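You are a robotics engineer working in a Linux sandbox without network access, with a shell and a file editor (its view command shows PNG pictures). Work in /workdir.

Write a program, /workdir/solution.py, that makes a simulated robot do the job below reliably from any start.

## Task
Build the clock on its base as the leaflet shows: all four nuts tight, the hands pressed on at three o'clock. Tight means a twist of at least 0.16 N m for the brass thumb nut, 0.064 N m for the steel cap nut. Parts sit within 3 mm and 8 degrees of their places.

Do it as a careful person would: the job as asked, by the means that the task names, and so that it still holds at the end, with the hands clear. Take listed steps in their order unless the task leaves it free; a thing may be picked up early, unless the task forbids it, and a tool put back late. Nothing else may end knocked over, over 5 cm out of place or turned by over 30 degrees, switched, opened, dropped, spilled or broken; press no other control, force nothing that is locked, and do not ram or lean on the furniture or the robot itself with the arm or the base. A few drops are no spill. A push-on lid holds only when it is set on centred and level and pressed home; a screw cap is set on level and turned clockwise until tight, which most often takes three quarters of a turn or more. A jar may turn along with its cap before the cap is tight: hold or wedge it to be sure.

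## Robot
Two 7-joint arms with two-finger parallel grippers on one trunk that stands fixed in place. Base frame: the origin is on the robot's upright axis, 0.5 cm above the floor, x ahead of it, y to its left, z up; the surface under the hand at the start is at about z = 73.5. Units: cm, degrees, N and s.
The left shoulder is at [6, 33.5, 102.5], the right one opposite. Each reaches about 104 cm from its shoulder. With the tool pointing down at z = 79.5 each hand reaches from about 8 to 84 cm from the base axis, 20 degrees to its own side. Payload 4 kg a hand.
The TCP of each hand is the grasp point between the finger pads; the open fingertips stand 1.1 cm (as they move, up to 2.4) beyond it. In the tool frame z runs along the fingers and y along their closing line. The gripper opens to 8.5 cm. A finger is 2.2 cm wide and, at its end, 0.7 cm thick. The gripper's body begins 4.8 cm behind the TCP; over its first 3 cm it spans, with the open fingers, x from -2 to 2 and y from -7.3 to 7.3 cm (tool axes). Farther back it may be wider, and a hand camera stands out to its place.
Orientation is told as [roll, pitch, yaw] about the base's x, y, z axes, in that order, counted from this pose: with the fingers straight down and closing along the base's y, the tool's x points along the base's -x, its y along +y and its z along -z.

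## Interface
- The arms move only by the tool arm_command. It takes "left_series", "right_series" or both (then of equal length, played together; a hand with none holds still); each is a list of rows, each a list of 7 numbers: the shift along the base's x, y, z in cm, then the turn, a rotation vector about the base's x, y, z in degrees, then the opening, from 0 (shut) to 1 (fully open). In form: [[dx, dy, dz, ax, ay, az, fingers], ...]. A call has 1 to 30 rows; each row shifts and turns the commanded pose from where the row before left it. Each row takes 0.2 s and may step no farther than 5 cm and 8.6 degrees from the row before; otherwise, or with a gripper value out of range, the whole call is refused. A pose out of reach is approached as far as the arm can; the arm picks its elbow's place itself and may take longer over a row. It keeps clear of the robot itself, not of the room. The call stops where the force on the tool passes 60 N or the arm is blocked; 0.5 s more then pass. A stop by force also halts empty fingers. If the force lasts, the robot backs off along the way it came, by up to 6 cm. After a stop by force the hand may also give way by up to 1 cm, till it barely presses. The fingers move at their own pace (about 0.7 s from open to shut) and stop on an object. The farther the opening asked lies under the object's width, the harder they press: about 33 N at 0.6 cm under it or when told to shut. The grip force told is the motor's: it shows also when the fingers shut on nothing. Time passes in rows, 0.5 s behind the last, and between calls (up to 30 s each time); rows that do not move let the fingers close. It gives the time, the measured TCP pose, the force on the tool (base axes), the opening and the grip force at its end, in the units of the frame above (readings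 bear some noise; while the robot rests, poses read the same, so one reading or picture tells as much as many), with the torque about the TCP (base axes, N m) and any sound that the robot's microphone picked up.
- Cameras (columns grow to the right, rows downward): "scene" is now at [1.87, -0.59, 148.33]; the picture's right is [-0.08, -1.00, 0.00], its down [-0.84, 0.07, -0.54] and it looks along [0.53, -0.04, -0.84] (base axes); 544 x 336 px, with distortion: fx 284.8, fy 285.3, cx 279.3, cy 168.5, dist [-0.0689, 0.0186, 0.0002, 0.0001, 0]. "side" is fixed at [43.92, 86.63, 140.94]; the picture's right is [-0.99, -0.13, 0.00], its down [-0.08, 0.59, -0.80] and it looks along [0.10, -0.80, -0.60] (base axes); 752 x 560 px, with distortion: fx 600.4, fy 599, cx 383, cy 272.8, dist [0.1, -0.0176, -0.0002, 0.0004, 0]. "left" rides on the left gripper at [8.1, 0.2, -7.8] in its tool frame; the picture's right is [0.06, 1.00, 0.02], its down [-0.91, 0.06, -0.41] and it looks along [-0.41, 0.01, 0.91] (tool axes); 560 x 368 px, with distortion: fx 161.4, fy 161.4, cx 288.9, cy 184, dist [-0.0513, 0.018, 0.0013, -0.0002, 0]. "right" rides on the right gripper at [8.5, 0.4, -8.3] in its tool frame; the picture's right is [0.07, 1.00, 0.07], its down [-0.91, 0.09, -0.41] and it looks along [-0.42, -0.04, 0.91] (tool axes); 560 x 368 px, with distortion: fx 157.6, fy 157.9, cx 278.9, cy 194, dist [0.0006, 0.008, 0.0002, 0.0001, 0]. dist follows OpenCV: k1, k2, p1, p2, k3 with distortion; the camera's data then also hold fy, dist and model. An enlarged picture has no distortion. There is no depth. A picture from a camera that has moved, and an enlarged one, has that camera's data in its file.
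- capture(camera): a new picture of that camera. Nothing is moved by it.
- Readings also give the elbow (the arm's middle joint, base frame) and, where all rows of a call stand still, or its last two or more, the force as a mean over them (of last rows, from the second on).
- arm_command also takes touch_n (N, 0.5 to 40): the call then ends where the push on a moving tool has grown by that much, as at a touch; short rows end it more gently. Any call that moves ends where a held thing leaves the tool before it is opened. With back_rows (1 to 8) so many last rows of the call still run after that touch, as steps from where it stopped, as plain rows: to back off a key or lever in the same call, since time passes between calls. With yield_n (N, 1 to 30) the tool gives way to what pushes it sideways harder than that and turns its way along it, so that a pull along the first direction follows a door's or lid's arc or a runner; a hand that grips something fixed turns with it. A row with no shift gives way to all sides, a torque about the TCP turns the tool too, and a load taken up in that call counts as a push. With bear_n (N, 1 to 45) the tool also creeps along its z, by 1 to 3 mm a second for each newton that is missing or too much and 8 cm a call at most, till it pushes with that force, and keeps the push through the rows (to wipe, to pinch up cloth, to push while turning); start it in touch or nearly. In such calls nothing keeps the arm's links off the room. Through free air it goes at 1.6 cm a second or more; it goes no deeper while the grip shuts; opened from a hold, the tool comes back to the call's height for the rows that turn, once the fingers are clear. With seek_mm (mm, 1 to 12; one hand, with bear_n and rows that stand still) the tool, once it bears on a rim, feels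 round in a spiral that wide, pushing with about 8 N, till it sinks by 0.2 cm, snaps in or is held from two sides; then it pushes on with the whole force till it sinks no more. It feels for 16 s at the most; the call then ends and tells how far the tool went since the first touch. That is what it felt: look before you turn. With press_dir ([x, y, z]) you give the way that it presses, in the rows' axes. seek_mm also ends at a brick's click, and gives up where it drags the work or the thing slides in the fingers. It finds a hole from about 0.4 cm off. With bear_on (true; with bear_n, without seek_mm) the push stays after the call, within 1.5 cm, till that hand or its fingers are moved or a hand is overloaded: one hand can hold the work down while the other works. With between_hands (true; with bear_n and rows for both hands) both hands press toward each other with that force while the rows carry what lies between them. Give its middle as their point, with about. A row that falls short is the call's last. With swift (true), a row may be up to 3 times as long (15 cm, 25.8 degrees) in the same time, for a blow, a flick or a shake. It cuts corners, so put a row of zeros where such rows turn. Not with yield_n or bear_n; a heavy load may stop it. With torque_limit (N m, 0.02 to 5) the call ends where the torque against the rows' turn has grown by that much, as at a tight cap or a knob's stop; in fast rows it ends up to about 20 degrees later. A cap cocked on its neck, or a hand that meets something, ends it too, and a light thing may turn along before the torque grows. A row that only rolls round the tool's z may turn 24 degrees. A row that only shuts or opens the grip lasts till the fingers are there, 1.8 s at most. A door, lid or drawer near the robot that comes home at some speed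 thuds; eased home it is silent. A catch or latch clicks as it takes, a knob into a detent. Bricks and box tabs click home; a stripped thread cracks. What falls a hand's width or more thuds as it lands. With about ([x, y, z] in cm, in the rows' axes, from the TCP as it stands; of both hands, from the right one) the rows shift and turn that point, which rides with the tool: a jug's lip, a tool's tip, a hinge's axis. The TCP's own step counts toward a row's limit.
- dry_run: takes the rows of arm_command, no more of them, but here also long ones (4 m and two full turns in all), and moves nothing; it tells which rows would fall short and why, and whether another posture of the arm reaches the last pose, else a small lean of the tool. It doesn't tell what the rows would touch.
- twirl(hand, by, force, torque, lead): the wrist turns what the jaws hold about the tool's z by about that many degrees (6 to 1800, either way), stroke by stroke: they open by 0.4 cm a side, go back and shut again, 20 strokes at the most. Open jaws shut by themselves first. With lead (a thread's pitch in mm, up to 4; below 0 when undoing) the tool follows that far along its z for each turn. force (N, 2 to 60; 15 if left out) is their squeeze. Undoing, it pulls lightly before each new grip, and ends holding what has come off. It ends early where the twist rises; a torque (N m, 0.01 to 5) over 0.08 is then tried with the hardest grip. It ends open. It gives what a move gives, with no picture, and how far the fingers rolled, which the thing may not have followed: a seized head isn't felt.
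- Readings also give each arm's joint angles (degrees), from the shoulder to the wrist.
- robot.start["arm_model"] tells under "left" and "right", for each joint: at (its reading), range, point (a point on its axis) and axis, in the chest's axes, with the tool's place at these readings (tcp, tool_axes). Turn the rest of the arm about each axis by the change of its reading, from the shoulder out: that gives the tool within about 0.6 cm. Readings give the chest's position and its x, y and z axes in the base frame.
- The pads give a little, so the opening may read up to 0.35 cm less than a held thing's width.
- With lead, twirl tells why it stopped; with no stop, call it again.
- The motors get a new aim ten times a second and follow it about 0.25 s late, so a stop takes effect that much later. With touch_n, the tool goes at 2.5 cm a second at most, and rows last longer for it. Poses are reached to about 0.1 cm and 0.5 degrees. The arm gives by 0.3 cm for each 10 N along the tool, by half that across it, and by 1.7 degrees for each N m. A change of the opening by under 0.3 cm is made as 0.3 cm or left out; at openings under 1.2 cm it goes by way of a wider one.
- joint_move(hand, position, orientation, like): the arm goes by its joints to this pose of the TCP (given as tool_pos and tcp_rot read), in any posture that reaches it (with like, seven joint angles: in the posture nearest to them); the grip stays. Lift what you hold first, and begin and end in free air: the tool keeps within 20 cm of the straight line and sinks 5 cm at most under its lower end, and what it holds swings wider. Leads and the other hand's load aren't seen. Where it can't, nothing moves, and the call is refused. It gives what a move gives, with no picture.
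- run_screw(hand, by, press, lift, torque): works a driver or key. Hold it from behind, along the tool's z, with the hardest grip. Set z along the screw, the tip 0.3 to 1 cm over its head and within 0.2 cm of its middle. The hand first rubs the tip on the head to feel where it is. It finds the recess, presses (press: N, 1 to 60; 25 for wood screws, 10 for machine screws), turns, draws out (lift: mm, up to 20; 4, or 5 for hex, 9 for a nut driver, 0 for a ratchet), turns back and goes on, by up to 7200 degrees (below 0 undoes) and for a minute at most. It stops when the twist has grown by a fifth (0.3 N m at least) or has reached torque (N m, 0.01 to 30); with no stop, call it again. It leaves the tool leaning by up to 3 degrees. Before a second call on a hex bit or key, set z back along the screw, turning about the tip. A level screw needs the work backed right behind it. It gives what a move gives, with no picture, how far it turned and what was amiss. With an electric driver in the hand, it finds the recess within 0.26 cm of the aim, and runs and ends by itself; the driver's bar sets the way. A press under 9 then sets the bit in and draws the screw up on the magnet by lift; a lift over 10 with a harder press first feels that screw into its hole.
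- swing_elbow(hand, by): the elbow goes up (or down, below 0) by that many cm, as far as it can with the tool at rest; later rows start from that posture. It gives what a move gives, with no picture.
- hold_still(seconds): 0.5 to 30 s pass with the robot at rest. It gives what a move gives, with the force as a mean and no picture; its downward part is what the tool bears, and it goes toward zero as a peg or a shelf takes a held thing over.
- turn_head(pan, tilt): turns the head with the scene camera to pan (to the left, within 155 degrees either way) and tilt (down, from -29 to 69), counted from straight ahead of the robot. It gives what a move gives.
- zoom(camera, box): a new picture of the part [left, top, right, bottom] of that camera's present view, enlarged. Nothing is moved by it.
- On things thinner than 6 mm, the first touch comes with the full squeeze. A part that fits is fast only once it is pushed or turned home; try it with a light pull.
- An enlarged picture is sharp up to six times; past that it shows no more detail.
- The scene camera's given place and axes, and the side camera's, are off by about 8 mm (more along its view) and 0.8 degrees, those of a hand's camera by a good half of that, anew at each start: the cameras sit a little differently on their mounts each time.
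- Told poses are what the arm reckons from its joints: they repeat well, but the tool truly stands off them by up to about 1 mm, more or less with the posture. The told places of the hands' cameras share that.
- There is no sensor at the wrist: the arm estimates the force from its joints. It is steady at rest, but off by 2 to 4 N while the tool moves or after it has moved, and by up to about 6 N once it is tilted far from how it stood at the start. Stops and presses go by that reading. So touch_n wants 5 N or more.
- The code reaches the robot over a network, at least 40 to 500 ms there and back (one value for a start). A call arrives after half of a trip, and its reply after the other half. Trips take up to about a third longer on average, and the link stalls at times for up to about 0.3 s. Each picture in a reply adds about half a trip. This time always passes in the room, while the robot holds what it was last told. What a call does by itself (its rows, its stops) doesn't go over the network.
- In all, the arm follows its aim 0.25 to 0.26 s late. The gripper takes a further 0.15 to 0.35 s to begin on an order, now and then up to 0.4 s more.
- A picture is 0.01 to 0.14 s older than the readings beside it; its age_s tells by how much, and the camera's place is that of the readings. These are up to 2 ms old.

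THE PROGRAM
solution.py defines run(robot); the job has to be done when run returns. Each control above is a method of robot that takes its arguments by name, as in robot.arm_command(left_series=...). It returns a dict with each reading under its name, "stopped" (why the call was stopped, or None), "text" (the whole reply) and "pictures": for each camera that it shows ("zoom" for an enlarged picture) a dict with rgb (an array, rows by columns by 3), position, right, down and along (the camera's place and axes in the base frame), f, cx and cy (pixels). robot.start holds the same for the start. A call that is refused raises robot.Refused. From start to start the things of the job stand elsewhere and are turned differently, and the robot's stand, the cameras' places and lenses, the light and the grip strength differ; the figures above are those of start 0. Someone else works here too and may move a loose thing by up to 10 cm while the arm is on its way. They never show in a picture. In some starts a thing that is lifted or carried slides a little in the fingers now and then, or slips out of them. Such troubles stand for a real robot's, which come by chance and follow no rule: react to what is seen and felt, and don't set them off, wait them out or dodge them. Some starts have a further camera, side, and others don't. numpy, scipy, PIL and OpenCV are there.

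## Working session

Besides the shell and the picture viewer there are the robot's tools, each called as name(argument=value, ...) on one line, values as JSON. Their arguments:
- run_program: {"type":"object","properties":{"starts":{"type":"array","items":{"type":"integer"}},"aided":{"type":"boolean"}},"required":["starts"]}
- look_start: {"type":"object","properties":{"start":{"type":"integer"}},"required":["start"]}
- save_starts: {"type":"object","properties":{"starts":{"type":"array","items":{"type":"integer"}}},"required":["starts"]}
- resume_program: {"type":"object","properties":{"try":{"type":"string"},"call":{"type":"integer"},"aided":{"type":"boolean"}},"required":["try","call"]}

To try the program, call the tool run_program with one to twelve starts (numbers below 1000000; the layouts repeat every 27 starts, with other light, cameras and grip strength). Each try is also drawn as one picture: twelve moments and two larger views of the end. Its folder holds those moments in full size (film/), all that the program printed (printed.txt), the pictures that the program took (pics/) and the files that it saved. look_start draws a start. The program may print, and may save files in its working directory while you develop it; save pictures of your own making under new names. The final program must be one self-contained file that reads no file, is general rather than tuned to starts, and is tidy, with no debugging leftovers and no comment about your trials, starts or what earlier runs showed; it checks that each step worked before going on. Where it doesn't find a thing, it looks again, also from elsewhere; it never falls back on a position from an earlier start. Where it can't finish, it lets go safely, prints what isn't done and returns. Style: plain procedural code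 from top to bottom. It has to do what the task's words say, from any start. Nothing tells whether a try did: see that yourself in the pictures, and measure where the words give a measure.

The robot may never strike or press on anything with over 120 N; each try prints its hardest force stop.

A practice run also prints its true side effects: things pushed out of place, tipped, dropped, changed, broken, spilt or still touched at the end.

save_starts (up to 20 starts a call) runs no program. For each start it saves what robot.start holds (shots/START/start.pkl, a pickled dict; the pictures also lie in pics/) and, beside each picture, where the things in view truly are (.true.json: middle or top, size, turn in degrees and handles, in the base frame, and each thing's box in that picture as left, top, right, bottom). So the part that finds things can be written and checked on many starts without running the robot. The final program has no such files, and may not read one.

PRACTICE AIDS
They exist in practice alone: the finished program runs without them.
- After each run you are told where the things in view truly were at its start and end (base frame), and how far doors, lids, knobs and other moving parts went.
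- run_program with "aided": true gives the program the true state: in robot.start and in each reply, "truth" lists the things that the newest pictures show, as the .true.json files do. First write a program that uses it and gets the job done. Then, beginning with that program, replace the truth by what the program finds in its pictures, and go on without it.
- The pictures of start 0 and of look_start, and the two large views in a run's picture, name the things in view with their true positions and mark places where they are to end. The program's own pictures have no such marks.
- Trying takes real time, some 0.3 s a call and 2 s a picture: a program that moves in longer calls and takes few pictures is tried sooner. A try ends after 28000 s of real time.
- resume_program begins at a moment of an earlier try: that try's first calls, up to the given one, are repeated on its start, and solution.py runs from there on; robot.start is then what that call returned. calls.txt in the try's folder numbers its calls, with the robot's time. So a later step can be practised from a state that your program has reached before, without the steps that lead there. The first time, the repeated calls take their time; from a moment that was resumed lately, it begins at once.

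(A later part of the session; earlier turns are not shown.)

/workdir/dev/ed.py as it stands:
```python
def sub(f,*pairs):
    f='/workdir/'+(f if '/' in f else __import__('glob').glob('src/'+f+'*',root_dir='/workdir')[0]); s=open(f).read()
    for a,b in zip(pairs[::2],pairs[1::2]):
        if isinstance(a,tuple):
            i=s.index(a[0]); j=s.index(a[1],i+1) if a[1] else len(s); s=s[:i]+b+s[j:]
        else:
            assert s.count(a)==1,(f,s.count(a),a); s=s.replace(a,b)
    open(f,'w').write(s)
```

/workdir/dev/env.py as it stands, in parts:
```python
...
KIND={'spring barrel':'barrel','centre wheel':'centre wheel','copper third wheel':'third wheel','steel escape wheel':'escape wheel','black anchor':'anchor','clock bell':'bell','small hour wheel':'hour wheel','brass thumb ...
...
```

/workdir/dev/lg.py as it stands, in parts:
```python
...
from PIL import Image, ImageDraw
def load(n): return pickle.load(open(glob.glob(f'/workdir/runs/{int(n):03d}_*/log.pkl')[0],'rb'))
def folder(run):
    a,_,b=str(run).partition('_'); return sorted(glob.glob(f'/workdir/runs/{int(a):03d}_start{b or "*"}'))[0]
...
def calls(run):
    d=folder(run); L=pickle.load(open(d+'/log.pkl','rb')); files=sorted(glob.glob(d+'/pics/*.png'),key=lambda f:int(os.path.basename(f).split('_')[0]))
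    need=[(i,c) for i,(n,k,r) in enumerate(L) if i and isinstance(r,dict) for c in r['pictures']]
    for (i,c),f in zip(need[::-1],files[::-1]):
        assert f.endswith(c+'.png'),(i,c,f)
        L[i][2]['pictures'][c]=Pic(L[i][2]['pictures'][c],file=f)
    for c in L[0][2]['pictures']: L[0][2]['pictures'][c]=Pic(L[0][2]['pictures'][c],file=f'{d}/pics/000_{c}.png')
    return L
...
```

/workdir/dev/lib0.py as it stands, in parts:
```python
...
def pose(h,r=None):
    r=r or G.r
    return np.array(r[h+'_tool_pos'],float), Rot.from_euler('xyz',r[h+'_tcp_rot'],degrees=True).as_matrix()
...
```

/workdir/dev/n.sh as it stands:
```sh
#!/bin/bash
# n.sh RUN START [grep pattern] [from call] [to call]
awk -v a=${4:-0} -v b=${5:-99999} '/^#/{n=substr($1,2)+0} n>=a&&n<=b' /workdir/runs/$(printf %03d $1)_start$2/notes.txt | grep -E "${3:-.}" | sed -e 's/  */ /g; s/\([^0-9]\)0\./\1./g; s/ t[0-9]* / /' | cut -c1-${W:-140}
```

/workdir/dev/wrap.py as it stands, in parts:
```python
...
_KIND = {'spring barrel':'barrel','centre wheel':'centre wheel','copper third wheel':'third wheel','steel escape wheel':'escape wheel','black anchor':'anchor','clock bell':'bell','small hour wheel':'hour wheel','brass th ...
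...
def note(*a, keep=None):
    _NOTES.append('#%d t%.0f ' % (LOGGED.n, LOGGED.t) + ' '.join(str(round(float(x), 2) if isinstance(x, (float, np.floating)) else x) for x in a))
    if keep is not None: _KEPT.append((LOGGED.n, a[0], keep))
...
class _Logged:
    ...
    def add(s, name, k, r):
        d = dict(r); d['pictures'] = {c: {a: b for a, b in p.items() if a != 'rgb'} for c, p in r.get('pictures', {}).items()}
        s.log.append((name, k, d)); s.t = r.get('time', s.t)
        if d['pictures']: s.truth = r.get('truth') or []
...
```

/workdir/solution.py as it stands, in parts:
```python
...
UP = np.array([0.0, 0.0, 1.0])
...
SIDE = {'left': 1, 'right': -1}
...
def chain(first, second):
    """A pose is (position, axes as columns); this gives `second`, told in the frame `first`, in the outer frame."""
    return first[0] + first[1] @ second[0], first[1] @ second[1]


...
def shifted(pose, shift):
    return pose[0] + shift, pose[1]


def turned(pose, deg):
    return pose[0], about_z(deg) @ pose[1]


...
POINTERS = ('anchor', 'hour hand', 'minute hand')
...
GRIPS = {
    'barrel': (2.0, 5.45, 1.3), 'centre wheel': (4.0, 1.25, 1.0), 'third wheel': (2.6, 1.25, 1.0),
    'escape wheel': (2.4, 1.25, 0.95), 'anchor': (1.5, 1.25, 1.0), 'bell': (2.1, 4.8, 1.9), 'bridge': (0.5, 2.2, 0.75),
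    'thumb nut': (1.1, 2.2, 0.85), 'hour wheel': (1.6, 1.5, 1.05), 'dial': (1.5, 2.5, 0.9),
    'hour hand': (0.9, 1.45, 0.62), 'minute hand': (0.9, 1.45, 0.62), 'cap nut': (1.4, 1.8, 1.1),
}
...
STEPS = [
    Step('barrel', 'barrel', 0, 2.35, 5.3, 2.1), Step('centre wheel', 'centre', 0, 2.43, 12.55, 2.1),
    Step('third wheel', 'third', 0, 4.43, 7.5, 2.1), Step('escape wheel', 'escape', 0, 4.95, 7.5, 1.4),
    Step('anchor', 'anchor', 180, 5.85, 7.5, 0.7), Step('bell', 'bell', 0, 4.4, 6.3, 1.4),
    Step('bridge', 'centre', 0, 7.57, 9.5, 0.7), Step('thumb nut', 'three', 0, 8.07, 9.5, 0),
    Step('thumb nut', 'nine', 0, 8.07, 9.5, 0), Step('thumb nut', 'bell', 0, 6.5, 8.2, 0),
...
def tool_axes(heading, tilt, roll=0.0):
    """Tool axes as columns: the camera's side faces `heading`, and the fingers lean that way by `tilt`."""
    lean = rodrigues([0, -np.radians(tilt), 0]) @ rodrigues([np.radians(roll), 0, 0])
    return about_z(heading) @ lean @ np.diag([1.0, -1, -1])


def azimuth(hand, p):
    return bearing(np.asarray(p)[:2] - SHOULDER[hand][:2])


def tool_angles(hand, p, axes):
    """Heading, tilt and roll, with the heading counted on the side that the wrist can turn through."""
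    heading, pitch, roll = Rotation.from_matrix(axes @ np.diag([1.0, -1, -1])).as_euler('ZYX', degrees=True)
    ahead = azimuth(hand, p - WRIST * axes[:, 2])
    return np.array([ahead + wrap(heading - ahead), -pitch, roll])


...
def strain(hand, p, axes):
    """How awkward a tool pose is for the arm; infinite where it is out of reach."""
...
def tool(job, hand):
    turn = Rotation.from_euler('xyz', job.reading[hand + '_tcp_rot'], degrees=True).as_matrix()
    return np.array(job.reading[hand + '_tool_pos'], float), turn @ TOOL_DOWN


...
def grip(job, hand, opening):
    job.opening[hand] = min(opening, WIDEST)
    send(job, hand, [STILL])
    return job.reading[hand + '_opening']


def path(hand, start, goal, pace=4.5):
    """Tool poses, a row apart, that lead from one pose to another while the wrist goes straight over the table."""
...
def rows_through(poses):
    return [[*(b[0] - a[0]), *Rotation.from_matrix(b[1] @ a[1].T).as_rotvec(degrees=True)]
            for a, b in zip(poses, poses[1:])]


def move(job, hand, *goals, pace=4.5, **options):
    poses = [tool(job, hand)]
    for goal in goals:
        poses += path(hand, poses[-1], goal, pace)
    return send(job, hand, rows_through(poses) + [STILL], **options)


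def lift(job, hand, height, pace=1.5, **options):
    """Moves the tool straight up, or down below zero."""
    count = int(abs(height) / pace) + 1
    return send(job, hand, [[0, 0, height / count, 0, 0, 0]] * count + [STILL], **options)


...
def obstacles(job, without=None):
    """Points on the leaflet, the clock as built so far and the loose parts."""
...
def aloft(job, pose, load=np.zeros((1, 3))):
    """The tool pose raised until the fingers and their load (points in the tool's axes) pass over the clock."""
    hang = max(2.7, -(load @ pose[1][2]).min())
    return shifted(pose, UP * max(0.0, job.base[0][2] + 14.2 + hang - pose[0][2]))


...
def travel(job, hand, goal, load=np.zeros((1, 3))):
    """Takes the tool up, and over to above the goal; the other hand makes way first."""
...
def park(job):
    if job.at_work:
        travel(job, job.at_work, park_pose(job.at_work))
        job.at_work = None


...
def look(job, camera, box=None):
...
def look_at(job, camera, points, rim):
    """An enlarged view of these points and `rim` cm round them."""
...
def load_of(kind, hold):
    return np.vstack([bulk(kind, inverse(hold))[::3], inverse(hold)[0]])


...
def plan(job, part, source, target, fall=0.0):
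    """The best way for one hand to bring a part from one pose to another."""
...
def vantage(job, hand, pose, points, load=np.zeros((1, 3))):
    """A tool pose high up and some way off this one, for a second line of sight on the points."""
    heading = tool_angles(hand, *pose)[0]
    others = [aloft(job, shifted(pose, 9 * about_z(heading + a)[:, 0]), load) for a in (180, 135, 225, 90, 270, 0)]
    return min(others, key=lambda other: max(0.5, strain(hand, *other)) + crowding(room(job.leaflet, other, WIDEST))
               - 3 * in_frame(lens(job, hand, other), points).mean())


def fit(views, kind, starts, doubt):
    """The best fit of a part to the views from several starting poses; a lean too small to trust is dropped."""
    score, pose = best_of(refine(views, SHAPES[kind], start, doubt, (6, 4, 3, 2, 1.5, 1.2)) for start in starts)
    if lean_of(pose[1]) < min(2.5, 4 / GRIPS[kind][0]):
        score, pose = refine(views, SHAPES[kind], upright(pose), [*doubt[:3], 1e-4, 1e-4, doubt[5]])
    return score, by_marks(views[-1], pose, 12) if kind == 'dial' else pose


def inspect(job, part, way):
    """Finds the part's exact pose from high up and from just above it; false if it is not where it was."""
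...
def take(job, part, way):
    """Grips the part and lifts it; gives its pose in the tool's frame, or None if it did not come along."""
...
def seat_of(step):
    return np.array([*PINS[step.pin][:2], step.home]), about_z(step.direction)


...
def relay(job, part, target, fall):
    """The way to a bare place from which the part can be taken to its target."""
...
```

run_program(starts=[81,82,84,88,92,93], aided=true)

```text
start 81: the program ran to its end; ended at 1398 s after 1013 calls; force stops 0; side effects: none; picture: runs/016_start81/film.png
truly, at the start (base frame, cm): clock base middle [52.3, -4.9, 80.7], turned 92.0 degrees; spring barrel middle [47.5, 21.1, 75.4], turned -146.0 degrees; centre wheel middle [62.6, 44.2, 76.4], turned 162.0 degrees; copper third wheel middle [74.1, 34.2, 75.7], turned 156.0 degrees; steel escape wheel middle [40.1, 20.3, 75.6], turned 160.0 degrees; black anchor middle [35.0, 13.1, 75.1], turned 121.0 degrees; brass bridge middle [37.7, -13.6, 75.8], turned 102.0 degrees; clock bell middle [44.5, 42.0, 75.4], turned -99.0 degrees; small hour wheel middle [28.2, -22.8, 75.2], turned -80.0 degrees; dial ring middle [61.9, -35.7, 75.1], turned -105.0 degrees; brass thumb nut middle [44.5, -23.4, 74.9], turned -113.0 degrees; brass thumb nut middle [51.8, -28.8, 74.9], turned -22.0 degrees; brass thumb nut middle [43.0, -38.5, 74.9], turned -46.0 degrees; short hour hand middle [66.0, -51.1, 74.8], turned -35.0 degrees; long minute hand middle [33.9, -40.2, 74.8], turned 64.0 degrees; steel cap nut middle [42.8, 29.6, 75.1], turned 51.0 degrees
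truly, at the end (base frame, cm): clock base middle [52.3, -4.9, 80.7], turned 92.0 degrees; spring barrel middle [52.4, -9.3, 77.7], turned -165.0 degrees; centre wheel middle [52.3, -4.9, 78.8], turned 103.0 degrees; copper third wheel middle [52.1, -1.2, 80.1], turned 88.0 degrees; steel escape wheel middle [52.0, 2.0, 80.6], turned 151.0 degrees; black anchor middle [52.0, 4.5, 81.0], turned 95.0 degrees; brass bridge middle [52.2, -4.8, 82.2], turned 92.0 degrees; clock bell middle [47.7, -15.6, 79.9], turned -155.0 degrees; small hour wheel middle [52.2, -4.8, 83.3], turned -138.0 degrees; dial ring middle [52.3, -4.9, 83.0], turned 92.0 degrees; brass thumb nut middle [47.6, -15.5, 81.5], turned -2.0 degrees; brass thumb nut middle [51.9, 6.9, 83.0], turned 67.0 degrees; brass thumb nut middle [52.6, -16.7, 83.0], turned -104.0 degrees; short hour hand middle [52.2, -2.8, 84.6], turned 93.0 degrees; long minute hand middle [49.0, -5.0, 85.5], turned 93.0 degrees; steel cap nut middle [52.3, -4.9, 86.7], turned 13.0 degrees

start 82: the program ran to its end; ended at 1555 s after 987 calls; force stops 0; side effects: none; picture: runs/016_start82/film.png
truly, at the start (base frame, cm): clock base middle [67.3, 13.9, 81.0], turned -73.0 degrees; spring barrel middle [46.7, 35.1, 75.7], turned -20.0 degrees; centre wheel middle [62.4, 53.8, 77.7], turned -122.0 degrees; copper third wheel middle [45.1, 13.5, 76.0], turned 112.0 degrees; steel escape wheel middle [54.5, 51.0, 75.9], turned 1.0 degrees; black anchor middle [84.6, 20.7, 75.4], turned 101.0 degrees; brass bridge middle [52.0, 9.2, 76.1], turned -73.0 degrees; clock bell middle [57.8, -21.6, 75.7], turned 19.0 degrees; small hour wheel middle [46.3, 2.0, 75.5], turned 26.0 degrees; dial ring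 middle [75.9, -18.3, 75.4], turned -68.0 degrees; brass thumb nut middle [75.6, 50.6, 75.2], turned -56.0 degrees; brass thumb nut middle [51.0, -20.5, 75.2], turned -109.0 degrees; brass thumb nut middle [62.2, -28.9, 75.2], turned -129.0 degrees; short hour hand middle [55.9, -28.3, 75.1], turned 113.0 degrees; long minute hand middle [89.6, -27.6, 75.1], turned -114.0 degrees; steel cap nut middle [45.6, 42.8, 75.4], turned -105.0 degrees
truly, at the end (base frame, cm): clock base middle [67.7, 13.6, 81.0], turned -72.0 degrees; spring barrel middle [66.3, 17.8, 78.0], turned -41.0 degrees; centre wheel middle [67.7, 13.6, 79.1], turned 171.0 degrees; copper third wheel middle [68.8, 10.1, 80.4], turned 93.0 degrees; steel escape wheel middle [69.8, 7.1, 80.9], turned -54.0 degrees; black anchor middle [70.5, 4.6, 81.3], turned -64.0 degrees; brass bridge middle [67.7, 13.5, 82.5], turned -72.0 degrees; clock bell middle [69.2, 25.1, 80.2], turned 66.0 degrees; small hour wheel middle [67.6, 13.5, 83.6], turned 29.0 degrees; dial ring middle [67.7, 13.6, 83.2], turned -72.0 degrees; brass thumb nut middle [64.0, 24.8, 83.3], turned -99.0 degrees; brass thumb nut middle [71.3, 2.4, 83.3], turned -110.0 degrees; brass thumb nut middle [69.2, 25.1, 81.8], turned -155.0 degrees; short hour hand middle [68.3, 11.6, 84.9], turned -72.0 degrees; long minute hand middle [70.7, 14.6, 85.8], turned -72.0 degrees; steel cap nut middle [67.7, 13.6, 86.9], turned -127.0 degrees

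start 84: the program ran to its end; ended at 1135 s after 726 calls; force stops 0; side effects: none; picture: runs/016_start84/film.png
truly, at the start (base frame, cm): clock base middle [73.8, -4.5, 80.3], turned -103.0 degrees; spring barrel middle [59.2, 15.2, 75.0], turned 145.0 degrees; centre wheel middle [73.4, 42.3, 76.0], turned 51.0 degrees; copper third wheel middle [73.6, 26.2, 76.3], turned 46.0 degrees; steel escape wheel middle [83.1, 33.9, 75.2], turned 44.0 degrees; black anchor middle [48.7, -34.0, 74.7], turned -52.0 degrees; brass bridge middle [55.4, -3.8, 75.4], turned 94.0 degrees; clock bell middle [55.1, 27.5, 75.0], turned 154.0 degrees; small hour wheel middle [46.0, -28.7, 74.8], turned 153.0 degrees; dial ring middle [67.4, -34.5, 74.7], turned -91.0 degrees; brass thumb nut middle [54.6, 41.5, 74.5], turned 23.0 degrees; brass thumb nut middle [54.3, -28.7, 74.5], turned -72.0 degrees; brass thumb nut middle [50.0, -15.5, 74.5], turned -67.0 degrees; short hour hand middle [51.6, -42.0, 74.4], turned -31.0 degrees; long minute hand middle [65.2, -55.4, 74.4], turned -95.0 degrees; steel cap nut middle [48.1, 1.3, 74.7], turned -166.0 degrees
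truly, at the end (base frame, cm): clock base middle [73.8, -4.5, 80.3], turned -103.0 degrees; spring barrel middle [74.8, -0.2, 77.3], turned 55.0 degrees; centre wheel middle [73.8, -4.5, 78.4], turned 28.0 degrees; copper third wheel middle [73.0, -8.1, 79.7], turned 89.0 degrees; steel escape wheel middle [72.3, -11.3, 80.2], turned 22.0 degrees; brass bridge middle [73.8, -4.5, 81.8], turned 77.0 degrees; clock bell middle [81.0, 4.6, 79.5], turned 81.0 degrees; small hour wheel middle [46.0, -28.7, 74.8], turned 153.0 degrees; dial ring middle [67.4, -34.5, 74.7], turned -91.0 degrees; brass thumb nut middle [76.4, 7.0, 82.6], turned -93.0 degrees; brass thumb nut middle [56.9, -22.9, 75.1], turned -154.0 degrees; brass thumb nut middle [71.2, -16.0, 82.6], turned -85.0 degrees; short hour hand middle [51.6, -42.0, 74.4], turned -31.0 degrees; long minute hand middle [65.2, -55.4, 74.4], turned -95.0 degrees; steel cap nut middle [48.1, 1.3, 74.7], turned -166.0 degrees

start 88: the program ran to its end; ended at 448 s after 339 calls; force stops 0; side effects: ck base is still touched; ck anchor is still touched; picture: runs/016_start88/film.png
truly, at the start (base frame, cm): clock base middle [73.3, 15.1, 81.0], turned -64.0 degrees; spring barrel middle [41.9, 54.9, 75.7], turned 177.0 degrees; centre wheel middle [64.8, 55.7, 77.7], turned 175.0 degrees; copper third wheel middle [75.5, 50.6, 76.0], turned -149.0 degrees; steel escape wheel middle [56.1, 53.2, 75.9], turned 14.0 degrees; black anchor middle [65.4, -22.0, 75.4], turned 116.0 degrees; brass bridge middle [57.4, 9.7, 76.1], turned 108.0 degrees; clock bell middle [51.0, 28.4, 75.7], turned 169.0 degrees; small hour wheel middle [67.5, -14.8, 75.5], turned 30.0 degrees; dial ring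 middle [83.8, -12.6, 75.4], turned -39.0 degrees; brass thumb nut middle [54.7, 35.7, 75.2], turned -83.0 degrees; brass thumb nut middle [47.2, 44.3, 75.2], turned -57.0 degrees; brass thumb nut middle [66.2, -2.3, 75.2], turned -167.0 degrees; short hour hand middle [64.4, -29.2, 75.1], turned -64.0 degrees; long minute hand middle [90.2, -31.5, 75.1], turned 11.0 degrees; steel cap nut middle [67.3, -7.3, 75.4], turned 125.0 degrees
truly, at the end (base frame, cm): clock base middle [73.2, 15.0, 81.0], turned -64.0 degrees; spring barrel middle [71.3, 19.0, 78.0], turned 133.0 degrees; centre wheel middle [73.2, 15.1, 79.1], turned 142.0 degrees; copper third wheel middle [74.9, 11.8, 80.4], turned 138.0 degrees; steel escape wheel middle [76.3, 8.8, 80.9], turned -30.0 degrees; black anchor middle [77.3, 6.6, 82.8], turned -41.0 degrees; brass bridge middle [57.4, 9.7, 76.1], turned 108.0 degrees; clock bell middle [51.0, 28.4, 75.7], turned 169.0 degrees; small hour wheel middle [67.5, -14.8, 75.5], turned 30.0 degrees; dial ring middle [83.8, -12.6, 75.4], turned -39.0 degrees; brass thumb nut middle [54.7, 35.7, 75.2], turned -83.0 degrees; brass thumb nut middle [47.2, 44.3, 75.2], turned -57.0 degrees; brass thumb nut middle [66.2, -2.3, 75.2], turned -167.0 degrees; short hour hand middle [64.4, -29.2, 75.1], turned -64.0 degrees; long minute hand middle [90.2, -31.5, 75.1], turned 11.0 degrees; steel cap nut middle [67.3, -7.3, 75.4], turned 125.0 degrees

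start 92: the program ran to its end; ended at 1838 s after 1081 calls; force stops 0; side effects: none; picture: runs/016_start92/film.png
truly, at the start (base frame, cm): clock base middle [65.7, -9.9, 80.3], turned -103.0 degrees; spring barrel middle [75.0, 37.8, 75.0], turned 164.0 degrees; centre wheel middle [56.5, 31.7, 76.0], turned 134.0 degrees; copper third wheel middle [65.9, 16.9, 76.3], turned 133.0 degrees; steel escape wheel middle [49.4, 18.2, 75.2], turned -82.0 degrees; black anchor middle [92.0, 20.0, 74.7], turned 117.0 degrees; brass bridge middle [51.5, -6.8, 75.4], turned 65.0 degrees; clock bell middle [54.9, 16.1, 75.0], turned -74.0 degrees; small hour wheel middle [44.0, -8.1, 74.8], turned -128.0 degrees; dial ring middle [62.9, -33.8, 74.7], turned 7.0 degrees; brass thumb nut middle [51.1, -32.8, 74.5], turned 149.0 degrees; brass thumb nut middle [46.8, -29.9, 74.5], turned 49.0 degrees; brass thumb nut middle [41.5, -40.0, 74.5], turned 75.0 degrees; short hour hand middle [60.4, -48.8, 74.4], turned -101.0 degrees; long minute hand middle [51.8, -45.5, 74.4], turned -90.0 degrees; steel cap nut middle [51.8, -27.2, 74.7], turned -178.0 degrees
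truly, at the end (base frame, cm): clock base middle [65.7, -9.9, 80.3], turned -103.0 degrees; spring barrel middle [66.7, -5.6, 77.3], turned 111.0 degrees; centre wheel middle [65.7, -9.9, 78.4], turned 75.0 degrees; copper third wheel middle [65.0, -13.5, 79.7], turned 139.0 degrees; steel escape wheel middle [64.2, -16.6, 80.2], turned -93.0 degrees; black anchor middle [63.6, -19.1, 80.6], turned -99.0 degrees; brass bridge middle [65.7, -10.0, 81.8], turned 77.0 degrees; clock bell middle [73.0, -0.7, 79.5], turned -118.0 degrees; small hour wheel middle [65.7, -9.9, 82.9], turned -121.0 degrees; dial ring middle [65.7, -9.9, 82.5], turned -103.0 degrees; brass thumb nut middle [63.1, -21.4, 82.6], turned 79.0 degrees; brass thumb nut middle [68.4, 1.6, 82.6], turned -12.0 degrees; brass thumb nut middle [72.9, -0.8, 81.1], turned 177.0 degrees; short hour hand middle [65.3, -12.0, 84.2], turned -103.0 degrees; long minute hand middle [68.9, -10.6, 85.1], turned -102.0 degrees; steel cap nut middle [65.7, -9.9, 86.2], turned 139.0 degrees

start 93: the program ran to its end; ended at 306 s after 228 calls; force stops 0; side effects: none; picture: runs/016_start93/film.png
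truly, at the start (base frame, cm): clock base middle [67.0, 9.4, 79.4], turned -79.0 degrees; spring barrel middle [46.8, 36.5, 74.1], turned -1.0 degrees; centre wheel middle [57.6, 32.7, 75.1], turned -133.0 degrees; copper third wheel middle [72.3, 32.0, 74.5], turned -111.0 degrees; steel escape wheel middle [62.9, 43.9, 75.3], turned -133.0 degrees; black anchor middle [44.3, 46.7, 73.9], turned -118.0 degrees; brass bridge middle [52.0, 11.7, 74.6], turned 109.0 degrees; clock bell middle [48.3, 1.2, 74.2], turned -167.0 degrees; small hour wheel middle [52.9, 45.6, 73.9], turned -178.0 degrees; dial ring middle [72.9, -13.8, 73.9], turned -58.0 degrees; brass thumb nut middle [82.8, 45.7, 73.7], turned -81.0 degrees; brass thumb nut middle [58.2, -13.2, 73.7], turned -68.0 degrees; brass thumb nut middle [55.9, -23.3, 73.7], turned -7.0 degrees; short hour hand middle [65.7, -31.3, 73.6], turned -124.0 degrees; long minute hand middle [86.6, -31.3, 73.6], turned 115.0 degrees; steel cap nut middle [55.0, -15.0, 73.8], turned -56.0 degrees
truly, at the end (base frame, cm): clock base middle [67.0, 9.4, 79.4], turned -79.0 degrees; spring barrel middle [66.1, 13.7, 76.5], turned -30.0 degrees; centre wheel middle [58.4, 29.8, 75.0], turned -144.0 degrees; copper third wheel middle [72.3, 32.0, 74.5], turned -111.0 degrees; steel escape wheel middle [62.9, 43.9, 75.3], turned -133.0 degrees; black anchor middle [44.3, 46.7, 73.9], turned -118.0 degrees; brass bridge middle [52.0, 11.7, 74.6], turned 109.0 degrees; clock bell middle [48.3, 1.2, 74.2], turned -167.0 degrees; small hour wheel middle [52.9, 45.6, 73.9], turned -178.0 degrees; dial ring middle [72.9, -13.8, 73.9], turned -58.0 degrees; brass thumb nut middle [82.8, 45.7, 73.7], turned -81.0 degrees;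 brass thumb nut middle [58.2, -13.2, 73.7], turned -68.0 degrees; brass thumb nut middle [55.9, -23.3, 73.7], turned -7.0 degrees; short hour hand middle [65.7, -31.3, 73.6], turned -124.0 degrees; long minute hand middle [86.6, -31.3, 73.6], turned 115.0 degrees; steel cap nut middle [55.0, -15.0, 73.8], turned -56.0 degrees
```

```bash
cd /workdir && for s in 81 82 84 88 92 93; do echo "=== $s"; W=150 dev/n.sh 16 $s '>>|LOST|RELAY|TIGHT|GiveUp|Error|REFUSED|strokes|seek|gate [1-3]|press' | sed 's/; the commanded.*//' | grep -v "heard: snap'\]"; done
```

```text
=== 81
#263 >> ['right hand out of reach, approached as far as the arm can: row 16 (row 16: joint 1 at its end (1 is ']
#314 LOST bell
#315 >> ['left hand out of reach, approached as far as the arm can: row 9 (row 9: joint 1 at its end (1 is at ']
#462 strokes right -.0 [. . 2.67] 176.28 270.0
#531 TIGHT True .08
#570 strokes right -.0 [. . 2.67] 154.64 270.0
#645 TIGHT True .06
#683 strokes right -.0 [. . 2.67] 158.12 270.0
#755 TIGHT True .07
#869 press 12 .03 heard: snap .64
#906 gate 1 -.23 [-2.4, .0, 7.4]
#907 >> ['the right tool went since the first touch: [-.12, -.06, -1.79]', 'heard: snap', 'stopped in row 3 (right hand): it sank and bears again, or 
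#907 seek -2.01 [-.3, 2.2, 2.2]
#959 strokes left -.0 [. . 2.74] 95.54 270.0
#1012 TIGHT True .06
=== 82
#141 gate 1 -.63 [-.4, -1.0, -.8]
#249 == anchor anchor RELAY left 1.43 [-10.5 22. . ] -112.5 2.65 0
#304 gate 1 .06 [-2.8, .8, 6.1]
#305 >> ['the left tool went since the first touch: [.23, -.09, -.67]', 'stopped in row 3 (left hand): it sank and bears again, or is held from two si
#305 seek -.62 [.2, -1.1, 2.2]
#437 strokes left 22.0 [-.72 . 2.85] 37.63 135.0
#518 TIGHT True .08
#558 strokes left -.0 [. . 2.67] 108.69 225.0
#629 TIGHT True .03
#665 strokes left -.0 [. . 2.67] 127.58 270.0
#722 TIGHT True .13
#843 press 12 -.04 .75
#844 press 22 -.18 heard: snap .81
#890 press 12 -.13 heard: snap .75
#930 strokes left -.0 [. . 2.74] 117.25 270.0
#986 TIGHT True .06
=== 84
#410 strokes right -.0 [. . 2.67] 122.81 225.0
#485 TIGHT True .04
#523 strokes left 22.0 [-.72 . 2.85] 24.47 90.0
#665 TIGHT True .04
#676 >> ['heard: thud', 'stopped in row 6 (left hand): the held thing left the tool
#686 LOST thumb nut
#702 LOST thumb nut
#714 LOST thumb nut
 raise GiveUp(f'the {step.kind} could not be set on its pin')
<run_path>.GiveUp: the thumb nut could not be set on its pin
=== 88
#257 == anchor anchor RELAY right .1 [-43.5 -. . ] 67.5 2.65 0
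#314 gate 1 -.0 [.1, 12.3, 7.3]
#315 >> ['the left tool went since the first touch: [.08, .03, .0]', 'stopped in row 3 (left hand): it sank and bears again, or is held from two sides
#315 seek -.02 [-1.6, 2.4, -.9]
#325 gate 2 -.05 [.7, 13.7, 5.9]
#326 >> ['the left tool went since the first touch: [.07, .03, .01]', 'stopped in row 3 (left hand): it sank and bears again, or is held from two side
#326 seek -.02 [-1.1, 3.4, -2.7]
#337 gate 3 .01 [-4.5, 3.1, 5.5]
#338 >> ['the left tool went since the first touch: [-.01, -.11, -.12]']
#338 seek -.12 [1.4, 3.9, 5.0]
 raise GiveUp('no way in')
<run_path>.GiveUp: no way in
=== 92
#129 LOST barrel
#295 == anchor anchor RELAY left 2.61 [ 1.5 32. . ] 22.5 2.65 0
#470 strokes right -.0 [. . 2.67] 119.76 225.0
#534 TIGHT True .06
#572 strokes left -.0 [. . 2.67] 108.01 270.0
#573 >> ['right hand out of reach, approached as far as the arm can: row 18 (row 18: joint 1 at its end (1 is ']
#645 TIGHT True .03
#686 strokes right 12.0 [-.39 . 2.83] 70.9 90.0
#815 TIGHT True .13
#940 press 12 .08 .65
#941 press 22 -.05 heard: snap .65
#984 press 12 -.01 heard: snap .61
#1024 strokes right -.0 [. . 2.74] 156.38 270.0
#1080 TIGHT True .03
=== 93
#161 >> ['stopped in row 6 (left hand): the held thing left the tool
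#161 LOST centre wheel
#184 LOST centre wheel
#208 LOST centre wheel
 raise GiveUp(f'the {step.kind} could not be set on its pin')
<run_path>.GiveUp: the centre wheel could not be set on its pin
```

```bash
cd /workdir && W=150 dev/n.sh 16 88 . 257 328 | grep -v '>>'; echo; W=150 dev/n.sh 16 82 'in hand|gate|==|seated|take' 120 150;  W=150 dev/n.sh 16 82 'in hand|gate|==|seated|take|lowered' 262 316; echo;  W=150 dev/n.sh 16 81 'in hand|gate|==|seated|take|lowered|rest' 878 925; python3 dev/lg.py 16_88 299-312 3 0.6
```

```text
#257 seated escape wheel .63 [ .06 -.01 .03] -.0 true off [ . .04 -.04] tilt 0
#257 state 4
#257 == anchor anchor RELAY right .1 [-43.5 -. . ] 67.5 2.65 0
#260 spot anchor .73 off [ .12 .09 -. ] -.0 tilt 0
#264 inspect anchor .74 off [ .11 .1 -.04] .0 tilt 0 lean .0
#268 take anchor [-.03 -.01 -.02] 1.2
#273 == anchor anchor direct left 3.02 [-112.7 22. . ] -41.18 2.65 .7
#276 spot anchor .67 off [-.08 .07 .02] -.6 tilt 0
#280 inspect anchor .71 off [-.1 .04 .05] -.7 tilt 0 lean .0
#284 take anchor [-.04 .03 -.01] 1.2
#292 locate 8 [.01 .01 .02] [-.04 -.01 -.04] off [-.09 .02 -.03] .4 tilt 0
#293 in hand anchor .51 [.05 . . ] lean .0 off [-.01 -.08 .07] -20.3 tilt 0 1.2
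#296 in hand anchor .51 [ . -.02 . ] lean .0 off [ .05 -.01 .07] -20.2 tilt 0 1.2
#302 settle .07 [.08 .16 .05] -.0
#304 gate 0 -.01 [-4.6, 4.2, 4.8]
#307 in hand anchor .51 [-.01 .01 . ] lean .0 off [-.02 .03 .11] -19.3 tilt 1 1.2
#313 settle .07 [.09 .15 .04] -.0
#314 gate 1 -.0 [.1, 12.3, 7.3]
#315 seek -.02 [-1.6, 2.4, -.9]
#318 in hand anchor .52 [-.01 -.01 -.01] lean .0 off [.01 .02 .18] -19.2 tilt 3 1.2
#324 settle .07 [.04 .13 .09] -.0
#325 gate 2 -.05 [.7, 13.7, 5.9]
#326 seek -.02 [-1.1, 3.4, -2.7]

#126 in hand barrel .71 [-.04 -.06 . ] lean .0 off [.04 .04 .03] tilt 0 5.31
#129 in hand barrel .63 [-.07 .06 . ] lean .0 off [-.12 -.01 -.01] tilt 0 5.31
#135 gate 0 -.28 [-1.6, -1.0, 2.9]
#138 in hand barrel .65 [.08 .01 . ] lean .0 off [-.08 -.04 .01] tilt 0 5.28
#141 gate 1 -.63 [-.4, -1.0, -.8]
#148 seated barrel .54 [.04 .02 .04] .0 true off [ .06 -.04 .06] tilt 0
#148 == centre wheel centre direct left 1.25 [20. -. .] -42.99 2.65 .7
#264 == anchor anchor direct left 3.03 [22.44 22. . ] -50.38 2.65 .7
#274 take anchor [-.02 .02 -.09] 1.19
#283 in hand anchor .49 [-.04 -.07 -. ] lean .0 off [.08 .01 .06] 1.7 tilt 0 1.19
#286 in hand anchor .5 [ .03 .06 -. ] lean .0 off [ .04 -.01 -.01] -7.8 tilt 0 1.19
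#294 gate 0 -.05 [-1.8, 3.7, 3.2]
#297 in hand anchor .5 [-.01 .02 .01] lean .0 off [-.05 -.07 .06] -6.5 tilt 0 1.19
#304 gate 1 .06 [-2.8, .8, 6.1]
#306 lowered 1.02 .7 [-1.4, -.2, 5.6] 1.19
#307 in hand anchor .29 [-.12 -.01 -. ] lean .0 off [-.1 .06 .64] -8.0 tilt 16 1.19
#313 seated anchor .32 [-.06 -.05 1.78] 8.2 true off [-.44 .32 -.08] -8.9 tilt 0
#313 == bell bell direct left 1.0 [-50. 12. .] -2.93 6.2 0

#886 take minute hand [ .01 -.05 -.01] 1.4
#896 in hand minute hand .73 [-.07 .01 -.01] lean .0 off [-.03 .04 -.15] -.6 tilt 0 1.4
#899 in hand minute hand .69 [-.03 -.03 -.02] lean .0 off [-.11 .07 -.13] -.1 tilt 0 1.4
#901 gate 0 -.22 [-2.4, .4, 10.3]
#904 in hand minute hand .68 [ .02 .02 -.02] lean .0 off [-.04 -.01 -.18] -.6 tilt 0 1.4
#906 gate 1 -.23 [-2.4, .0, 7.4]
#908 lowered -.11 0 [-.1, 2.1, 1.9] 1.4
#909 in hand minute hand .5 [ .03 -.02 .02] lean .0 off [-.04 -.05 -.17] -.5 tilt 0 1.4
#912 resting off [ .04 -.03 -.08] -1.0 tilt 0
#921 seated minute hand .79 [ . -.03 .03] .97 true off [ .04 -.03 -.08] -1.0 tilt 0
#921 == cap nut centre direct left .31 [-10. -. .] -48.01 3.2 0
```

View /tmp/a.png

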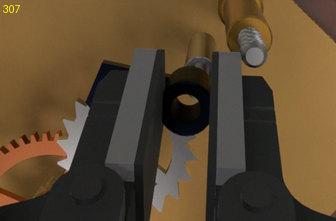

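```bash
cd /workdir && cat > dev/trace.py <<'E'
exec(open('/workdir/dev/env.py').read())
# trace.py RUN kind : changes of a part's true pose
L=pickle.load(open(folder(sys.argv[1])+'/log.pkl','rb')); last=None; out=[]
for i,(n,k,r) in enumerate(L):
    for t in r.get('truth') or []:
        if KIND.get(t['name'])==sys.argv[2]:
            s=(t['yaw'],t['tilt'],round(t['centre'][2]*2)/2) if len(sys.argv)<4 else (t['yaw'],t['tilt'],t['centre'])
            if s!=last: out.append(f"{i}:{s}".replace(' ',''))
            last=s
print(' '.join(out))
E
for s in 81 92; do python3 dev/trace.py 16_$s anchor; dev/n.sh 16 $s '==|strokes' 250 | cut -c1-22 | tr '\n' ' '; echo; done; for s in 81 82 92; do dev/n.sh 16 $s 'stroke|twist' | awk '/strokes/{printf "\n%s: ",$4} /stroke /{a=$3; o=$5; g=$NF} /twist/{ if(a<=45) printf "%s(%s)=%s ",a,o,$3; else printf "%s ",$3} END{print g}'; done
```

```text
0:(121.0,0,75.0) 274:(121.0,0,78.0) 275:(92.0,1,89.5) 281:(92.0,0,89.5) 287:(91.0,0,89.5) 288:(91.0,0,83.0) 296:(91.0,0,82.0) 297:(91.0,0,81.5) 299:(91.0,1,81.0) 563:(91.0,0,81.0) 605:(90.0,0,81.0) 638:(90.0,1,81.0) 676:(91.0,2,81.0) 678:(92.0,2,81.0) 702:(93.0,2,81.0) 703:(92.0,2,81.0) 707:(93.0,2,81.0) 712:(92.0,2,81.0) 713:(93.0,2,81.0) 728:(92.0,2,81.0) 740:(93.0,2,81.0) 741:(92.0,2,81.0) 744:(93.0,2,81.0) 747:(92.0,2,81.0) 869:(95.0,2,81.0)
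#262 == anchor anchor  #304 == bell bell dire #337 == bell bell dire #372 == bridge centre  #422 == thumb nut thre #462 strokes right -.0 #531 == thumb nut nine #570 strokes right -.0 #645 == thumb nut bell #683 strokes right -.0 #755 == hour wheel cen #792 == dial centre di #830 == hour hand cent #876 == minute hand ce #921 == cap nut centre #959 strokes left -.0  
0:(117.0,0,74.5) 306:(117.0,0,78.0) 307:(135.0,1,89.0) 308:(135.0,0,76.0) 309:(135.0,0,74.5) 321:(134.0,0,74.5) 322:(134.0,0,77.5) 323:(-103.0,1,89.0) 326:(-103.0,0,89.0) 337:(-103.0,0,82.5) 339:(-103.0,0,81.5) 340:(-103.0,0,81.0) 342:(-103.0,1,80.5) 523:(-103.0,2,80.5) 941:(-103.0,1,80.5) 984:(-102.0,2,80.5) 985:(-102.0,1,80.5) 1017:(-103.0,2,80.5) 1018:(-102.0,2,80.5) 1038:(-103.0,2,80.5) 1041:(-102.0,2,80.5) 1049:(-103.0,2,80.5) 1050:(-102.0,2,80.5) 1052:(-103.0,2,80.5) 1053:(-102.0,2,80.5) 1055:(-103.0,2,80.5) 1056:(-102.0,2,80.5) 1060:(-103.0,2,80.5) 1064:(-102.0,2,80.5) 1065:(-103.0,2,80.5) 1069:(-102.0,2,80.5) 1073:(-99.0,2,80.5)
#262 == escape wheel e #295 == anchor anchor  #311 == anchor anchor  #347 == bell bell dire #382 == bridge centre  #432 == thumb nut thre #470 strokes right -.0 #534 == thumb nut nine #572 strokes left -.0  #645 == thumb nut bell #686 strokes right 12. #815 == hour wheel cen #855 == dial centre di #900 == hour hand cent #948 == minute hand ce #991 == cap nut centre #1024 strokes right -. 

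-.0: .07 -.03 .0 .05 .03 .12 .02 .22 45(2.16)=.49 45(2.16)=.36 
-.0: -.04 .01 -.03 .1 .0 -.09 -.03 .02 45(2.24)=.02 27(2.27)=.24 27(2.27)=.17 36(2.27)=.14 18(2.21)=.27 18(2.21)=.38 
-.0: .01 -.01 .06 .13 -.08 .04 .02 .26 45(2.16)=-.1 27(2.27)=.12 36(2.24)=-.04 18(2.27)=.37 18(2.27)=.21 
-.0: .02 -.04 -.0 -.02 -.0 .0 -.06 .16 45(1.76)=-.0 27(1.76)=.17 27(1.76)=.19 29.1

22.0: -.01 -.03 -.04 -.02 -.06 .02 -.15 -.04 .01 -.01 .08 -.02 -.01 -.04 -.01 .16 45(2.23)=.38 45(2.23)=.29 
-.0: -.06 -.02 .06 -.0 .04 .02 .04 -.01 .01 .19 45(2.15)=-.13 27(2.29)=.1 36(2.29)=-.03 18(2.23)=.43 18(2.23)=.35 
-.0: -.06 -.01 .06 .07 .02 -.1 .04 .07 45(2.23)=.46 45(2.23)=.46 
-.0: .06 .0 .02 -.09 -.02 -.03 -.02 .26 45(1.77)=.26 45(1.77)=.19 43.6

-.0: .03 -.05 -.07 .03 .02 .01 .02 -.12 .2 .57 45(2.28)=.04 27(2.21)=.43 27(2.21)=.42 
-.0: -.02 .17 -.05 .01 .06 .02 .02 .17 45(2.21)=-.09 27(2.28)=.29 27(2.28)=.12 36(2.28)=.09 18(2.24)=.41 18(2.24)=.38 
12.0: -.08 -.01 .03 .01 -.01 -.02 -.02 .07 -.02 -.08 .04 -.02 .06 -.01 -.02 -.02 .09 -.17 -.02 -.11 .31 -.01 .04 .46 45(2.21)=-.11 27(2.28)=.12 36(2.28)=-.03 18(2.24)=.33 18(2.24)=.44 
-.0: -.09 -.04 .21 .19 .02 -.11 .0 -.03 45(1.77)=.19 45(1.77)=.21 39.9
```

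```bash
cd /workdir && cat > /tmp/c.py <<'E'
exec(open('/workdir/dev/env.py').read())
for run,n,kind in (('16_84',676,'thumb nut'),('16_93',161,'centre wheel'),('15_55',538,'thumb nut'),('15_27',264,'minute hand')):
    L=calls(run)
    for i in (n-2,n-1,n):
        nm,k,r=L[i][:3]; h='left' if 'left_series' in k else 'right'; s=np.array(k[h+'_series'])
        print(run,i,r['time'],len(s),r[h+'_tool_pos'],r[h+'_tcp_rot'],r[h+'_opening'])
    seen=set()
    for i in range(n-6,min(n+40,len(L))):
        for t in L[i][2].get('truth') or []:
            if KIND.get(t['name'])==kind:
                s=(tuple(t['centre']),t['yaw'],t['tilt'])
                if s not in seen: print('   ',i,s); seen.add(s)
print(L[n+1][2]['truth'][0] if L[n+1][2].get('truth') else '')
E
python3 /tmp/c.py
```

```text
16_84 674 1055.9 1 [53.92, -28.34, 76.87] [-0.1, 22.1, 130.0] 2.13
16_84 675 1057.8 6 [53.91, -28.34, 79.91] [-0.2, 22.1, 130.0] 2.13
16_84 676 1059.7 13 [59.79, -17.81, 91.26] [0.0, 22.3, 141.4] 0.0
    670 ((76.4, 7.0, 82.6), -93.0, 0)
    670 ((54.3, -28.7, 74.5), -72.0, 0)
    670 ((71.2, -16.0, 82.6), -85.0, 0)
    675 ((54.3, -28.7, 77.6), -72.0, 0)
    676 ((56.9, -22.9, 75.1), -154.0, 90)
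16_93 159 170.4 5 [57.58, 32.78, 78.52] [0.4, -0.1, 179.8] 2.73
16_93 160 172.0 1 [57.58, 32.78, 78.53] [0.3, 0.0, -179.7] 1.23
16_93 161 173.7 6 [57.61, 32.76, 81.61] [0.4, 0.0, -179.7] 0.0
    155 ((57.6, 32.7, 75.1), -133.0, 0)
    160 ((57.6, 32.7, 75.2), -133.0, 1)
    161 ((57.8, 29.9, 75.0), -140.0, 44)
    162 ((58.4, 29.8, 75.0), -144.0, 46)
15_55 536 884.4 1 [51.02, -20.32, 75.86] [0.1, 12.2, 90.2] 2.11
15_55 537 886.5 6 [51.03, -20.29, 78.86] [0.1, 12.2, 90.2] 2.11
15_55 538 888.5 13 [55.12, -12.79, 90.0] [0.5, 12.2, 110.8] 0.0
    532 ((75.6, 50.6, 73.6), -56.0, 0)
    532 ((51.0, -20.5, 73.6), -109.0, 0)
    532 ((62.2, -28.9, 73.6), -129.0, 0)
    536 ((51.0, -20.5, 73.6), -112.0, 0)
    537 ((51.0, -20.5, 76.6), -112.0, 0)
    538 ((50.4, -19.0, 73.6), -111.0, 0)
15_27 262 402.2 1 [36.74, -41.67, 76.0] [0.0, 0.3, -165.7] 1.49
15_27 263 404.4 6 [36.81, -41.65, 78.98] [0.0, 0.3, -165.7] 1.49
15_27 264 407.2 13 [41.22, -15.6, 90.13] [0.1, -0.6, -146.2] 0.0
    258 ((33.9, -40.2, 73.7), 64.0, 0)
    262 ((33.9, -40.3, 73.7), 64.0, 0)
    263 ((34.0, -40.2, 76.7), 64.0, 0)
    264 ((36.3, -25.3, 74.2), 143.0, 91)
    265 ((36.1, -25.0, 73.8), -56.0, 90)
{'name': 'clock base', 'centre': [52.3, -4.9, 79.6], 'size': [29.0, 17.5, 12.6], 'yaw': 92.0, 'tilt': 0, 'foot_top_z': [73.3, 85.8]}
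```

```bash
cd /workdir && cat > /tmp/e.py <<'E'
import sys; sys.path.insert(0,'/workdir/dev')
from ed import sub
sub('50',"""    doubt = [0.1, 0.1, 1e-3, 0.02, 0.02, 0.05]
    score, seen = fit([view], kind, [shifted(pose, ahead * by) for by in np.arange(-0.6, 0.7, 0.15)], doubt)
    if kind in POINTERS:
        score, seen = fit([view], kind, [turned(seen, turn) for turn in np.arange(-30, 31, 1.5)], doubt)
""","""    doubt = [0.1, 0.1, 1e-3, 0.02, 0.02, 1e-3 if kind == 'anchor' else 0.02]
    score, seen = fit([view], kind, [shifted(pose, ahead * by) for by in np.arange(-0.6, 0.7, 0.15)], doubt)
""")
E
python3 /tmp/e.py; cat > dev/x2.py <<'E'

def build(job):
    rng=np.random.default_rng(int(abs(job.base[0][0])*1000)); wild=job.base[0][1]>0
    for step in STEPS:
        try:
            target=chain(job.base,seat_of(step)); part=[p for p in job.loose if p.kind==step.kind and not hasattr(p,'used')][0]; part.used=1
            way=plan(job,part,part.pose,target,step.fall)
            if way.cost==np.inf: way=relay(job,part,target,step.fall)
            held=inspect(job,part,way) and take(job,part,way); hand=way.hand
            if not held:
                note('natural',step.kind); continue
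            load=load_of(step.kind,way.hold); poses=[tool(job,hand)]
            if wild:
                free=job.bare[cdist(job.bare[:,:2],obstacles(job)[:,:2]).min(1)>7]; place=min(free,key=lambda p:norm(p[:2]-[58,22*SIDE[hand]]))
                az=azimuth(hand,place); a=(place+UP*17,tool_axes(az-60*SIDE[hand],tool_angles(hand,*poses[0])[1])); travel(job,hand,a,load)
                b=(place+UP*12,tool_axes(az-60*SIDE[hand],rng.uniform(65,85))); move(job,hand,shifted(b,UP*8),b); grip(job,hand,8.5); lift(job,hand,8,4); move(job,hand,a)
            else:
                for g in (aloft(job,poses[0],load),aloft(job,way.put,load)): poses+=path(hand,poses[-1],g,3.5)
                rows=rows_through(poses); k=rng.integers(0,7)
                series=[[float(x) for x in r]+[0.0 if i<k else min(1,(GRIPS[step.kind][1]+.8)/8.5)] for i,r in enumerate(rows[:k+4])]
                job.reading=job.robot.arm_command(**{hand+'_series':series}); job.opening[hand]=8.5
            where=tool(job,hand)[0]; park(job); look(job,'scene')
            T=[t for t in LOGGED.truth if _KIND.get(t['name'])==step.kind]
            if not T: note('gone',step.kind); continue
            t=min(T,key=lambda t:norm(t['centre'][:2]-where[:2])); c=np.array(t['centre']); r=max(t['size'])/2
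            look_at(job,'scene',c[None],r+2)
            for tilt in (0,15,25,35,45):
                ax=tool_axes(azimuth(hand,c)+rng.uniform(-60,60)*(tilt==0),tilt); hover=(c+UP*(3+r*.3)-ax[:,2]*2.4,ax)
                if strain(hand,*aloft(job,hover))+strain(hand,*hover)<3: break
            travel(job,hand,vantage(job,hand,hover,c[None])); look_at(job,hand,c[None],r+2)
            travel(job,hand,hover)
            if norm((c-job.base[0])[:2])>22: move(job,hand,hover)
            look_at(job,hand,c[None],r+1.5)
            note('dropped',step.kind,t['tilt'],c-[0,0,job.base[0][2]],'off',norm((c-where)[:2]),keep=(step.kind,t,dict(job.mounts),job.base))
            part.pose=(np.r_[c[:2],job.base[0][2]],part.pose[1])
        except Exception as e: note('ERR',step.kind,repr(e))
E
cat src/*.py dev/x2.py dev/wrap.py > solution.py; python3 -c "import solution"
```

```text
(no output)
```

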